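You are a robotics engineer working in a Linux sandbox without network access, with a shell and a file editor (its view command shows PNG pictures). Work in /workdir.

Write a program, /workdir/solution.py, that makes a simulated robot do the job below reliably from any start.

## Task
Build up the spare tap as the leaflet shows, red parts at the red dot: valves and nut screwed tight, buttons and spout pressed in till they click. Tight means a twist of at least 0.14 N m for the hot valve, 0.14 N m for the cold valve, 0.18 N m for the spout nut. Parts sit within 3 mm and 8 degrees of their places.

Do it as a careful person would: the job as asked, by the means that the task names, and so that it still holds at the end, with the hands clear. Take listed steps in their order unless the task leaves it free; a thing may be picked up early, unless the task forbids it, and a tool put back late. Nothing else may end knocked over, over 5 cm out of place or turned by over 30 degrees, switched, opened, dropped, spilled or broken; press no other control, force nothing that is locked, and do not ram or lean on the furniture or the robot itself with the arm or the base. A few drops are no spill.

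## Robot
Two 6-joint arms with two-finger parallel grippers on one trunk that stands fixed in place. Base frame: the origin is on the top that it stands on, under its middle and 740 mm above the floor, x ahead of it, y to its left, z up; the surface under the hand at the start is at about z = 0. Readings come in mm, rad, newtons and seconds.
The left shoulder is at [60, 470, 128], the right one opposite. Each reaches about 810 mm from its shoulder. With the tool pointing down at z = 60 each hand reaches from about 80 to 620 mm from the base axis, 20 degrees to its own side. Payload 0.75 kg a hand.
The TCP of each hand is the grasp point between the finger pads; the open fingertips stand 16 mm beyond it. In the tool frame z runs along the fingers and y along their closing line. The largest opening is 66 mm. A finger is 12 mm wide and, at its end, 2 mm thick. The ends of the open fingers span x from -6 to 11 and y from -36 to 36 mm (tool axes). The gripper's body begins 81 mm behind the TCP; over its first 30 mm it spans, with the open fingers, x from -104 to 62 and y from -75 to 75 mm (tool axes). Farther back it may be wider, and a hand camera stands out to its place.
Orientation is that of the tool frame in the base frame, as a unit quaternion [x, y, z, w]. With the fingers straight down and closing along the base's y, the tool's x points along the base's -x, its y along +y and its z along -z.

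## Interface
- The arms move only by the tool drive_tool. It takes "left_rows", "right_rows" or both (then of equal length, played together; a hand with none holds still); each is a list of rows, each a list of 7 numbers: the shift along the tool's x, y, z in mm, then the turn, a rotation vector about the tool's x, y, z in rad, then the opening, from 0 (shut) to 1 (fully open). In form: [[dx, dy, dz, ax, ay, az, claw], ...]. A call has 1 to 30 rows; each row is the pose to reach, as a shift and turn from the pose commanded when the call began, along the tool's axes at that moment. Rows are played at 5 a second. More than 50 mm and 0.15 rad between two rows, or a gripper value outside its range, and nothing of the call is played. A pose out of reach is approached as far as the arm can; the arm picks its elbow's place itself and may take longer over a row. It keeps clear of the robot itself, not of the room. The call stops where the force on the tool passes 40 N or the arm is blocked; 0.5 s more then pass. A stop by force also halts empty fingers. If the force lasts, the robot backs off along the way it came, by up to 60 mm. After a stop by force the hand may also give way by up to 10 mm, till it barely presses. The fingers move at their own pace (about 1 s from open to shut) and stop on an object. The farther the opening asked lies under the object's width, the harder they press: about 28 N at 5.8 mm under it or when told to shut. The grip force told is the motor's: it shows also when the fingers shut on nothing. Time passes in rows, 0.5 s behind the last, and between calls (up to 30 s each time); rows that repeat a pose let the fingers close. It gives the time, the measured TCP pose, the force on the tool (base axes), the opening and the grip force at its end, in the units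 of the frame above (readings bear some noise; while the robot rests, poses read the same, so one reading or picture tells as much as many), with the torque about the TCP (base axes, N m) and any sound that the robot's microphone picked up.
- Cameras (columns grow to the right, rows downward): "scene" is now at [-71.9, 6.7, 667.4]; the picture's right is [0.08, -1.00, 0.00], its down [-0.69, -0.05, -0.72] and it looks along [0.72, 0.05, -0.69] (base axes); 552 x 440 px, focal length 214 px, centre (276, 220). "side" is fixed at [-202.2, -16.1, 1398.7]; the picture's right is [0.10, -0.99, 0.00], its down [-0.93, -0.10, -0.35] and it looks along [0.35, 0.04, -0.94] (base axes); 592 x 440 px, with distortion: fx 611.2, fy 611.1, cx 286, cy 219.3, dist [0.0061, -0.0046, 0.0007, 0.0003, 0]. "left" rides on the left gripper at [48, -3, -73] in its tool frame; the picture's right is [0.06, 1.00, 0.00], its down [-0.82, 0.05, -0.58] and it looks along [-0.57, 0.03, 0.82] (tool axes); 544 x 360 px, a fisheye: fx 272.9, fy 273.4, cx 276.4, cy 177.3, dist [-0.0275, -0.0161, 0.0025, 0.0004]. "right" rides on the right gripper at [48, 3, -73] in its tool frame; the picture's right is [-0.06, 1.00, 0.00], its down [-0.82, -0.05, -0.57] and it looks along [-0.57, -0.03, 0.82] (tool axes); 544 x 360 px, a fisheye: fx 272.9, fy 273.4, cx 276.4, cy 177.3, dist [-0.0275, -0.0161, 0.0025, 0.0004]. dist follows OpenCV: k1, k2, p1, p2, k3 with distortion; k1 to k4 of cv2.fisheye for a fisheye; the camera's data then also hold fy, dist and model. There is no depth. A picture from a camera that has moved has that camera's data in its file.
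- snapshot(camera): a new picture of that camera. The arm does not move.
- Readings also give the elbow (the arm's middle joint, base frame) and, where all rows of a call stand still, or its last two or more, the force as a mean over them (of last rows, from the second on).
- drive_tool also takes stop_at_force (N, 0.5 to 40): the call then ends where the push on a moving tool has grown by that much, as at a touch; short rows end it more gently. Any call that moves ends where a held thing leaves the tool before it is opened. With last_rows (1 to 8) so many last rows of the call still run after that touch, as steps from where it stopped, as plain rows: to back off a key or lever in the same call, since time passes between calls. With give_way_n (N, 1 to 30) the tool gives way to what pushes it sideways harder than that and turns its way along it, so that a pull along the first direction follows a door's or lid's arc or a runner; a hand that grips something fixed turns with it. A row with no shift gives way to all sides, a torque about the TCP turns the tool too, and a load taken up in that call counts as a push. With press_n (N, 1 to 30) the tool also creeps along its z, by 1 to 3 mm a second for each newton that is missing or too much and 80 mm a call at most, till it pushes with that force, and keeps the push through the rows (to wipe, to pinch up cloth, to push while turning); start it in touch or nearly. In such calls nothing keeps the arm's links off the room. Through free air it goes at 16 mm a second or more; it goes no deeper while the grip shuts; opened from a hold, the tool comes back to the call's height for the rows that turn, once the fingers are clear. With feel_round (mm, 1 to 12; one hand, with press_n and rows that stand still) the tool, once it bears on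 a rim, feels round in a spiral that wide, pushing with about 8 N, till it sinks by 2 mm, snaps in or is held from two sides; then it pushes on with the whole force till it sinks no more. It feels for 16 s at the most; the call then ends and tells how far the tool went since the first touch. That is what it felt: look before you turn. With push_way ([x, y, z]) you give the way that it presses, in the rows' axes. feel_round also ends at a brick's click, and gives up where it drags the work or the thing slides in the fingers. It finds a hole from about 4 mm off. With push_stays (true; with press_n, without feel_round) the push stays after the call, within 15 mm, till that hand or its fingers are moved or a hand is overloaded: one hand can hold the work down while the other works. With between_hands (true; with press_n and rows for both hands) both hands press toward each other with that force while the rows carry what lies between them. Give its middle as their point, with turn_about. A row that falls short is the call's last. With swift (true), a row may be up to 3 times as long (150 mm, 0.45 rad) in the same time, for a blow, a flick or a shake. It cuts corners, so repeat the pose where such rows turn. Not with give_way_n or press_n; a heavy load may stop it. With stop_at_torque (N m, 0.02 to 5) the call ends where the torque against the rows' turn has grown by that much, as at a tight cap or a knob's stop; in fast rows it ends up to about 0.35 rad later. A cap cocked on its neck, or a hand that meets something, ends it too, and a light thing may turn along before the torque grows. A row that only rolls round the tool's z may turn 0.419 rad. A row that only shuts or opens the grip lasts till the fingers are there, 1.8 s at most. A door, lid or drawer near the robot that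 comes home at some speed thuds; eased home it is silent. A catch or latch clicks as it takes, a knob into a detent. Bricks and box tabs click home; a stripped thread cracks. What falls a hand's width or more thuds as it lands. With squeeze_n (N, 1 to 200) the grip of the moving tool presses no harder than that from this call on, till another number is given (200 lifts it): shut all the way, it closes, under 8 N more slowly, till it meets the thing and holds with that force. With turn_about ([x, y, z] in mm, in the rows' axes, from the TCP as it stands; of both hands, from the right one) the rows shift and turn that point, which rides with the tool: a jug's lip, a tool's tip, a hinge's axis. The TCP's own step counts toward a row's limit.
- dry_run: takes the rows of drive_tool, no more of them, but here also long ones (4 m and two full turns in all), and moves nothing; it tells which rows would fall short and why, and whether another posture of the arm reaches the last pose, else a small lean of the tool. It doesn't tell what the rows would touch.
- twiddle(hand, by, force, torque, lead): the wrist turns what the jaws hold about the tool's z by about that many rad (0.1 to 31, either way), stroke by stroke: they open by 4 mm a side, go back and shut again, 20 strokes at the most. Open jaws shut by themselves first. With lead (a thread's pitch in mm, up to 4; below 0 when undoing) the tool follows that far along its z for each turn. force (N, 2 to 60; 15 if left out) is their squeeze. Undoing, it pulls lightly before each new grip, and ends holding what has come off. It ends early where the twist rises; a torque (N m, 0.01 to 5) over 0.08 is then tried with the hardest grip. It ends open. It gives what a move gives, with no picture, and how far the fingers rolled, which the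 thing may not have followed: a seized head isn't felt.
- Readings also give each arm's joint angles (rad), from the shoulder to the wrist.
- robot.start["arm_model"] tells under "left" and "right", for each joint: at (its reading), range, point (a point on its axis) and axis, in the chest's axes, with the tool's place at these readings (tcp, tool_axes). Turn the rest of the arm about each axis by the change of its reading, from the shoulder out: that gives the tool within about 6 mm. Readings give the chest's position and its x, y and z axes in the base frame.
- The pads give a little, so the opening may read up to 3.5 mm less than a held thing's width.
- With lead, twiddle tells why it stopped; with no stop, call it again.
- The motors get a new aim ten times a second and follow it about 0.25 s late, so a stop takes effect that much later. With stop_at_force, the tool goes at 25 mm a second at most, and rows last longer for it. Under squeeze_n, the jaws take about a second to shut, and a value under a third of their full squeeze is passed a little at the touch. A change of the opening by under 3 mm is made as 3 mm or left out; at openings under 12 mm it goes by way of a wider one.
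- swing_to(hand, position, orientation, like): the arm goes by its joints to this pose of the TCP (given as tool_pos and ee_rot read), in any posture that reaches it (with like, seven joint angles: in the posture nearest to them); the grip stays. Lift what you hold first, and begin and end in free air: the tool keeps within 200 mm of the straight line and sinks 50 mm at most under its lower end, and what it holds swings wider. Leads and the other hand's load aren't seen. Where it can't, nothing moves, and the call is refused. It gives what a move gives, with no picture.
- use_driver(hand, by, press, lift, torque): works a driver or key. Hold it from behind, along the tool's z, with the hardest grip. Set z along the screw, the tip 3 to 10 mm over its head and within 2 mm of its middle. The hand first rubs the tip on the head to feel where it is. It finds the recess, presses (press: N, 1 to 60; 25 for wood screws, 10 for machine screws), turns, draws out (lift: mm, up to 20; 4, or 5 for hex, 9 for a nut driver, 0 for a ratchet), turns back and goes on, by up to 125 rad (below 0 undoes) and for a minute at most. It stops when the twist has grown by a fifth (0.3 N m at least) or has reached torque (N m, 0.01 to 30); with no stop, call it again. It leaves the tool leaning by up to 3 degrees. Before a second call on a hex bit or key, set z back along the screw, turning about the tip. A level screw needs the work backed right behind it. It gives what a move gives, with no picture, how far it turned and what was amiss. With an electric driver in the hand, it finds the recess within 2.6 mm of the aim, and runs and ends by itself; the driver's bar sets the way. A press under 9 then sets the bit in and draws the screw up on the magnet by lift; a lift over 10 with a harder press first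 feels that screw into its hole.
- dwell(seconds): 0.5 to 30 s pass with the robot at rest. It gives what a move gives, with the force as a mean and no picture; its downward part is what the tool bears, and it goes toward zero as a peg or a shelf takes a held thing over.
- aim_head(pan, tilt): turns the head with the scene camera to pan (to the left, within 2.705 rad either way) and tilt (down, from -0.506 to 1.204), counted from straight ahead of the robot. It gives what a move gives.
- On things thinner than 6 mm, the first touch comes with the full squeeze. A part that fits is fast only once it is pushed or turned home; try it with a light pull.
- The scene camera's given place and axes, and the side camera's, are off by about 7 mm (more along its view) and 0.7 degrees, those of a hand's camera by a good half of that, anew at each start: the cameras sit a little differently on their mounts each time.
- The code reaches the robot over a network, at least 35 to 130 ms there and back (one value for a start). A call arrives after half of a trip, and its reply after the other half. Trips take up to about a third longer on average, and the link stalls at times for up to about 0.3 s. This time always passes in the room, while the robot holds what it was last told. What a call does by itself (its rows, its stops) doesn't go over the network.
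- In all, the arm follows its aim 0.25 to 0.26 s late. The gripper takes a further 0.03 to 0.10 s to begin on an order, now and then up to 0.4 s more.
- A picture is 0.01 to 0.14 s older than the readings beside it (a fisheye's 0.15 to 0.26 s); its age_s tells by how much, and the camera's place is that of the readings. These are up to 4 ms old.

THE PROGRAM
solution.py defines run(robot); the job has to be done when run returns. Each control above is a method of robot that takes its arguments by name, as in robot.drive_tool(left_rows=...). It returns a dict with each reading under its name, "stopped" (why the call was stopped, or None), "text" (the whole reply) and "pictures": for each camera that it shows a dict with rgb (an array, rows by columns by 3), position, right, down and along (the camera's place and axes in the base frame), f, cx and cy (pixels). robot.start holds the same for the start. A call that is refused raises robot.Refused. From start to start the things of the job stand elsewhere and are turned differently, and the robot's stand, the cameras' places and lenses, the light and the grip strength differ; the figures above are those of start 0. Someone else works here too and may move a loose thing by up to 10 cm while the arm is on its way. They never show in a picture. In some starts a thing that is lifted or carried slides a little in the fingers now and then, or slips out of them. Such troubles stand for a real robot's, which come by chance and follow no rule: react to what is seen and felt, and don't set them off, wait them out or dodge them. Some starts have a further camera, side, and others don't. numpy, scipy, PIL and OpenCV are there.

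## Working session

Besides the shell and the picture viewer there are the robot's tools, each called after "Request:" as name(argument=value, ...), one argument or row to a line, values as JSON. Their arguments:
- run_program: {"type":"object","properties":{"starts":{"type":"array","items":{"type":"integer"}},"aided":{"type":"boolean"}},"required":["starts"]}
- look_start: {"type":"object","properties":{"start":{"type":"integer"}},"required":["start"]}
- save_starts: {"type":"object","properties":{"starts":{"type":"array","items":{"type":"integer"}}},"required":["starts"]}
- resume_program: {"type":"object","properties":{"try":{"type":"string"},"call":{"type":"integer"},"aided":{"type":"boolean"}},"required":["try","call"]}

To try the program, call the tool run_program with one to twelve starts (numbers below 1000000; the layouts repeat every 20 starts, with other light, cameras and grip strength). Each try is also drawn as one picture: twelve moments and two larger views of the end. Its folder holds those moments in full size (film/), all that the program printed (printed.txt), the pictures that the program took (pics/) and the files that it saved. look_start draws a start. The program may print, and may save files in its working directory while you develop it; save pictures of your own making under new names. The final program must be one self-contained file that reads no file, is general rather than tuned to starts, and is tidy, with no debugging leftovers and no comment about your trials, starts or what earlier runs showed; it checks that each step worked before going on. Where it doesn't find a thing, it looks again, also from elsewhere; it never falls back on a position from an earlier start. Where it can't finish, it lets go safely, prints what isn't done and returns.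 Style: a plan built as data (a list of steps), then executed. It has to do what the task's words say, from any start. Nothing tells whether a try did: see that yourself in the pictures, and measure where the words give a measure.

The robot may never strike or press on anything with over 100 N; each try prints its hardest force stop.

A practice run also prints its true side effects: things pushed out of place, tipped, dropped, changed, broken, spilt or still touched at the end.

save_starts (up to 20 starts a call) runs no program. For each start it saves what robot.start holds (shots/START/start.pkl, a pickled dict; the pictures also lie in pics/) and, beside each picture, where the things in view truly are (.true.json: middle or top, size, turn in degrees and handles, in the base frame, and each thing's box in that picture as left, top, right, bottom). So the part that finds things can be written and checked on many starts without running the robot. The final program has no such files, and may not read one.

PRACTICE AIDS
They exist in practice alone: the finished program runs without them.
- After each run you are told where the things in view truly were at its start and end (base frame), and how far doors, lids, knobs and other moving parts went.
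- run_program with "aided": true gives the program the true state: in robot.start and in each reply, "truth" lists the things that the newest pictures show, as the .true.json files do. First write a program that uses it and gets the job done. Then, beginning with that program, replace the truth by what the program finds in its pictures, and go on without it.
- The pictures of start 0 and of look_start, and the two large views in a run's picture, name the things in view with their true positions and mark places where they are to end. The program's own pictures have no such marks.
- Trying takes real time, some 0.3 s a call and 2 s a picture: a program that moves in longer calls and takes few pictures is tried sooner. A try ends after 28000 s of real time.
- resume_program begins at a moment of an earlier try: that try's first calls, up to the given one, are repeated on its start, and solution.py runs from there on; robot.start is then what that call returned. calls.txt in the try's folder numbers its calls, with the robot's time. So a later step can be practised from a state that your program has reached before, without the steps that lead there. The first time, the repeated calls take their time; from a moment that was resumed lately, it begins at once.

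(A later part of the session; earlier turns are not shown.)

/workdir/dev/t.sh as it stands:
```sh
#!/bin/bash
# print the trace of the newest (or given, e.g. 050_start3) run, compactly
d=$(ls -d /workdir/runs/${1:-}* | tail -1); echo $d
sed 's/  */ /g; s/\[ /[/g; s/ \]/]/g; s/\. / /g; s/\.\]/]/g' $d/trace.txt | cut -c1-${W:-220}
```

Request:
run_program(
  starts=[1,3,8,11],
  aided=true,
)

```text
start 1: the program ran to its end; ended at 575 s after 380 calls; force stops 0; side effects: mx body is still touched; mx seal is still touched; picture: runs/050_start1/film.png
truly, at the start (base frame, mm): valve jumper middle [223.0, 140.0, 42.0], turned -90.0 degrees; fibre washer middle [223.0, 80.0, 35.0], turned -90.0 degrees; valve shroud middle [368.0, 145.0, 41.0], turned -90.0 degrees; cross head middle [338.0, 240.0, 33.0], turned -110.0 degrees; valve jumper middle [223.0, -180.0, 42.0], turned -90.0 degrees; fibre washer middle [223.0, -120.0, 35.0], turned -90.0 degrees; valve shroud middle [368.0, -185.0, 41.0], turned -90.0 degrees; cross head middle [338.0, -280.0, 33.0], turned -70.0 degrees; spout seal middle [223.0, 15.0, 36.0], turned -90.0 degrees; hot valve middle [298.0, 155.0, 60.0], turned -90.0 degrees; index button middle [253.0, 225.0, 30.0], turned -90.0 degrees; cold valve middle [298.0, -195.0, 60.0], turned -90.0 degrees; index button middle [253.0, -265.0, 30.0], turned -90.0 degrees; spout nut middle [223.0, -55.0, 33.0], turned -90.0 degrees; swan neck spout middle [425.0, -205.0, 117.0], turned 180.0 degrees; mixer body middle [350.0, -20.0, 56.0], turned -90.0 degrees
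truly, at the end (base frame, mm): valve jumper middle [323.0, 55.0, 78.0], turned -95.0 degrees; fibre washer middle [323.0, 55.0, 81.0], turned -96.0 degrees; valve shroud middle [368.0, 145.0, 41.0], turned -90.0 degrees; cross head middle [338.0, 240.0, 33.0], turned -110.0 degrees; valve jumper middle [323.0, -94.0, 78.0], turned -90.0 degrees; fibre washer middle [323.0, -95.0, 81.0], turned -105.0 degrees; valve shroud middle [368.0, -185.0, 41.0], turned -90.0 degrees; cross head middle [338.0, -280.0, 33.0], turned -70.0 degrees; spout seal middle [325.0, -16.0, 91.0], turned -106.0 degrees; hot valve middle [324.0, 55.0, 106.0], turned -103.0 degrees; index button middle [253.0, 225.0, 30.0], turned -90.0 degrees; cold valve middle [323.0, -95.0, 106.0], turned -65.0 degrees; index button middle [253.0, -265.0, 30.0], turned -90.0 degrees; spout nut middle [223.0, -55.0, 33.0], turned -90.0 degrees; swan neck spout middle [423.0, -205.0, 117.0], turned -179.0 degrees; mixer body middle [350.0, -20.0, 56.0], turned -90.0 degrees
c311 seal onto the middle port: the seal doesn't go in
c334 seal onto the middle port: the seal doesn't go in
c357 seal onto the middle port: the seal doesn't go in
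c380 seal onto the middle port: the seal doesn't go in
c380 kill(fitter, part, port)
           
  File "solution.py", line 1460, in lay_in
    self.put_in(part, port)
    
  File "solution.py", line 1447, in put_in
    self.peck_down(part, port, yaw, height, last=height == fit.stages[-1])
    
  File "solution.py", line 1432, in peck_down
    raise Setback(f"the {part.kind} doesn't go in")
<run_path>.Setback: the seal doesn't go in

c380 wall 1529 cpu 91

start 3: the program ran to its end; ended at 942 s after 639 calls; force stops 0; side effects: mx spout is still touched; picture: runs/050_start3/film.png
truly, at the start (base frame, mm): valve jumper middle [173.0, 140.0, 42.0], turned -90.0 degrees; fibre washer middle [173.0, 80.0, 35.0], turned -90.0 degrees; valve shroud middle [318.0, 145.0, 41.0], turned -90.0 degrees; cross head middle [288.0, 240.0, 33.0], turned -110.0 degrees; valve jumper middle [173.0, -180.0, 42.0], turned -90.0 degrees; fibre washer middle [173.0, -120.0, 35.0], turned -90.0 degrees; valve shroud middle [318.0, -185.0, 41.0], turned -90.0 degrees; cross head middle [288.0, -280.0, 33.0], turned -70.0 degrees; spout seal middle [173.0, 15.0, 36.0], turned -90.0 degrees; hot valve middle [248.0, 155.0, 60.0], turned -90.0 degrees; index button middle [203.0, 225.0, 30.0], turned -90.0 degrees; cold valve middle [248.0, -195.0, 60.0], turned -90.0 degrees; index button middle [203.0, -265.0, 30.0], turned -90.0 degrees; spout nut middle [173.0, -55.0, 33.0], turned -90.0 degrees; swan neck spout middle [375.0, -205.0, 117.0], turned -180.0 degrees; mixer body middle [300.0, -20.0, 56.0], turned -90.0 degrees
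truly, at the end (base frame, mm): valve jumper middle [273.0, 54.0, 78.0], turned -73.0 degrees; fibre washer middle [273.0, 55.0, 81.0], turned -62.0 degrees; valve shroud middle [273.0, 55.0, 99.0], turned -124.0 degrees; cross head middle [272.0, 54.0, 125.0], turned -91.0 degrees; valve jumper middle [273.0, -94.0, 78.0], turned -92.0 degrees; fibre washer middle [273.0, -95.0, 81.0], turned -105.0 degrees; valve shroud middle [273.0, -95.0, 99.0], turned -120.0 degrees; cross head middle [272.0, -96.0, 125.0], turned 1.0 degrees; spout seal middle [273.0, -21.0, 88.0], turned -84.0 degrees; hot valve middle [273.0, 55.0, 106.0], turned -95.0 degrees; index button middle [273.0, 55.0, 141.0], turned -85.0 degrees; cold valve middle [273.0, -95.0, 106.0], turned -75.0 degrees; index button middle [273.0, -95.0, 141.0], turned -76.0 degrees; spout nut middle [273.0, -20.0, 86.0], turned -136.0 degrees; swan neck spout middle [232.0, 30.0, 165.0], turned -142.0 degrees; mixer body middle [299.0, -20.0, 56.0], turned -90.0 degrees
c246 spout nut screwed tight: the nut isn't where it was
c534 spout pressed in: the spout doesn't go in
c559 spout pressed in: the spout doesn't go in
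c595 spout pressed in: the spout doesn't go in
c639 spout pressed in: the spout doesn't go in
c639 (fitter, part, port)
           
  File "solution.py", line 1582, in fit_spout
    self.put_in(part, port)
    
  File "solution.py", line 1447, in put_in
    self.peck_down(part, port, yaw, height, last=height == fit.stages[-1])
    
  File "solution.py", line 1432, in peck_down
    raise Setback(f"the {part.kind} doesn't go in")
<run_path>.Setback: the spout doesn't go in

c639 wall 2348 cpu 132

start 8: the program ran to its end; ended at 260 s after 142 calls; force stops 0; side effects: none; picture: runs/050_start8/film.png
truly, at the start (base frame, mm): valve jumper middle [223.0, 90.0, 42.0], turned -90.0 degrees; fibre washer middle [223.0, 30.0, 35.0], turned -90.0 degrees; valve shroud middle [368.0, 95.0, 41.0], turned -90.0 degrees; cross head middle [338.0, 190.0, 33.0], turned -110.0 degrees; valve jumper middle [223.0, -230.0, 42.0], turned -90.0 degrees; fibre washer middle [223.0, -170.0, 35.0], turned -90.0 degrees; valve shroud middle [368.0, -235.0, 41.0], turned -90.0 degrees; cross head middle [338.0, -330.0, 33.0], turned -70.0 degrees; spout seal middle [223.0, -35.0, 36.0], turned -90.0 degrees; hot valve middle [298.0, 105.0, 60.0], turned -90.0 degrees; index button middle [253.0, 175.0, 30.0], turned -90.0 degrees; cold valve middle [298.0, -245.0, 60.0], turned -90.0 degrees; index button middle [253.0, -315.0, 30.0], turned -90.0 degrees; spout nut middle [223.0, -105.0, 33.0], turned -90.0 degrees; swan neck spout middle [425.0, -255.0, 117.0], turned 180.0 degrees; mixer body middle [350.0, -70.0, 56.0], turned -90.0 degrees
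truly, at the end (base frame, mm): valve jumper middle [323.0, 5.0, 78.0], turned -75.0 degrees; fibre washer middle [326.0, 10.0, 83.0], turned -93.0 degrees; valve shroud middle [368.0, 95.0, 41.0], turned -90.0 degrees; cross head middle [338.0, 190.0, 33.0], turned -110.0 degrees; valve jumper middle [324.0, -144.0, 78.0], turned -106.0 degrees; fibre washer middle [323.0, -146.0, 81.0], turned -105.0 degrees; valve shroud middle [368.0, -235.0, 41.0], turned -90.0 degrees; cross head middle [338.0, -330.0, 33.0], turned -70.0 degrees; spout seal middle [223.0, -35.0, 36.0], turned -90.0 degrees; hot valve middle [298.0, 105.0, 60.0], turned -90.0 degrees; index button middle [253.0, 175.0, 30.0], turned -90.0 degrees; cold valve middle [298.0, -245.0, 60.0], turned -90.0 degrees; index button middle [253.0, -315.0, 30.0], turned -90.0 degrees; spout nut middle [223.0, -105.0, 33.0], turned -90.0 degrees; swan neck spout middle [425.0, -255.0, 117.0], turned -180.0 degrees; mixer body middle [350.0, -70.0, 56.0], turned -90.0 degrees
c83 washer onto the hot port: the left arm stopped: stopped in row 7 (left hand): the held thing left the tool; the commanded pose is now the measured one
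c108 washer onto the hot port: no sight of the washer
c133 washer onto the hot port: no sight of the washer
c142 washer onto the hot port: the washer isn't where it was
c142 .py", line 1460, in lay_in
    self.put_in(part, port)
    
  File "solution.py", line 1437, in put_in
    self.fetch(part, port)
    
  File "solution.py", line 1379, in fetch
    self.take(part, grip)
    
  File "solution.py", line 1359, in take
    self.watch(part)
    
  File "solution.py", line 1275, in watch
    raise Lost(f"the {part.kind} isn't where it was")
<run_path>.Lost: the washer isn't where it was

c142 wall 405 cpu 81

start 11: the program ran to its end; ended at 1033 s after 684 calls; force stops 0; side effects: none; picture: runs/050_start11/film.png
truly, at the start (base frame, mm): valve jumper middle [273.0, 190.0, 42.0], turned -90.0 degrees; fibre washer middle [273.0, 130.0, 35.0], turned -90.0 degrees; valve shroud middle [418.0, 195.0, 41.0], turned -90.0 degrees; cross head middle [388.0, 290.0, 33.0], turned -110.0 degrees; valve jumper middle [273.0, -130.0, 42.0], turned -90.0 degrees; fibre washer middle [273.0, -70.0, 35.0], turned -90.0 degrees; valve shroud middle [418.0, -135.0, 41.0], turned -90.0 degrees; cross head middle [388.0, -230.0, 33.0], turned -70.0 degrees; spout seal middle [273.0, 65.0, 36.0], turned -90.0 degrees; hot valve middle [348.0, 205.0, 60.0], turned -90.0 degrees; index button middle [303.0, 275.0, 30.0], turned -90.0 degrees; cold valve middle [348.0, -145.0, 60.0], turned -90.0 degrees; index button middle [303.0, -215.0, 30.0], turned -90.0 degrees; spout nut middle [273.0, -5.0, 33.0], turned -90.0 degrees; swan neck spout middle [475.0, -155.0, 117.0], turned 180.0 degrees; mixer body middle [400.0, 30.0, 56.0], turned -90.0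 degrees
truly, at the end (base frame, mm): valve jumper middle [373.0, 104.0, 78.0], turned -89.0 degrees; fibre washer middle [373.0, 105.0, 81.0], turned -75.0 degrees; valve shroud middle [374.0, 104.0, 99.0], turned -134.0 degrees; cross head middle [373.0, 105.0, 125.0], turned -85.0 degrees; valve jumper middle [373.0, -45.0, 78.0], turned -101.0 degrees; fibre washer middle [373.0, -45.0, 81.0], turned -74.0 degrees; valve shroud middle [373.0, -44.0, 99.0], turned 45.0 degrees; cross head middle [372.0, -45.0, 125.0], turned 0.0 degrees; spout seal middle [373.0, 29.0, 88.0], turned -105.0 degrees; hot valve middle [373.0, 105.0, 106.0], turned -100.0 degrees; index button middle [373.0, 105.0, 141.0], turned -105.0 degrees; cold valve middle [373.0, -45.0, 106.0], turned -75.0 degrees; index button middle [373.0, -45.0, 141.0], turned -90.0 degrees; spout nut middle [373.0, 30.0, 84.0], turned -104.0 degrees; swan neck spout middle [317.0, 31.0, 153.0], turned -91.0 degrees; mixer body middle [400.0, 30.0, 56.0], turned -90.0 degrees
c465 cross head onto the hot valve: the head doesn't go in
c493 cross head onto the hot valve: the head doesn't go in
c684 done 166 looks
c684 wall 2172 cpu 125
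```

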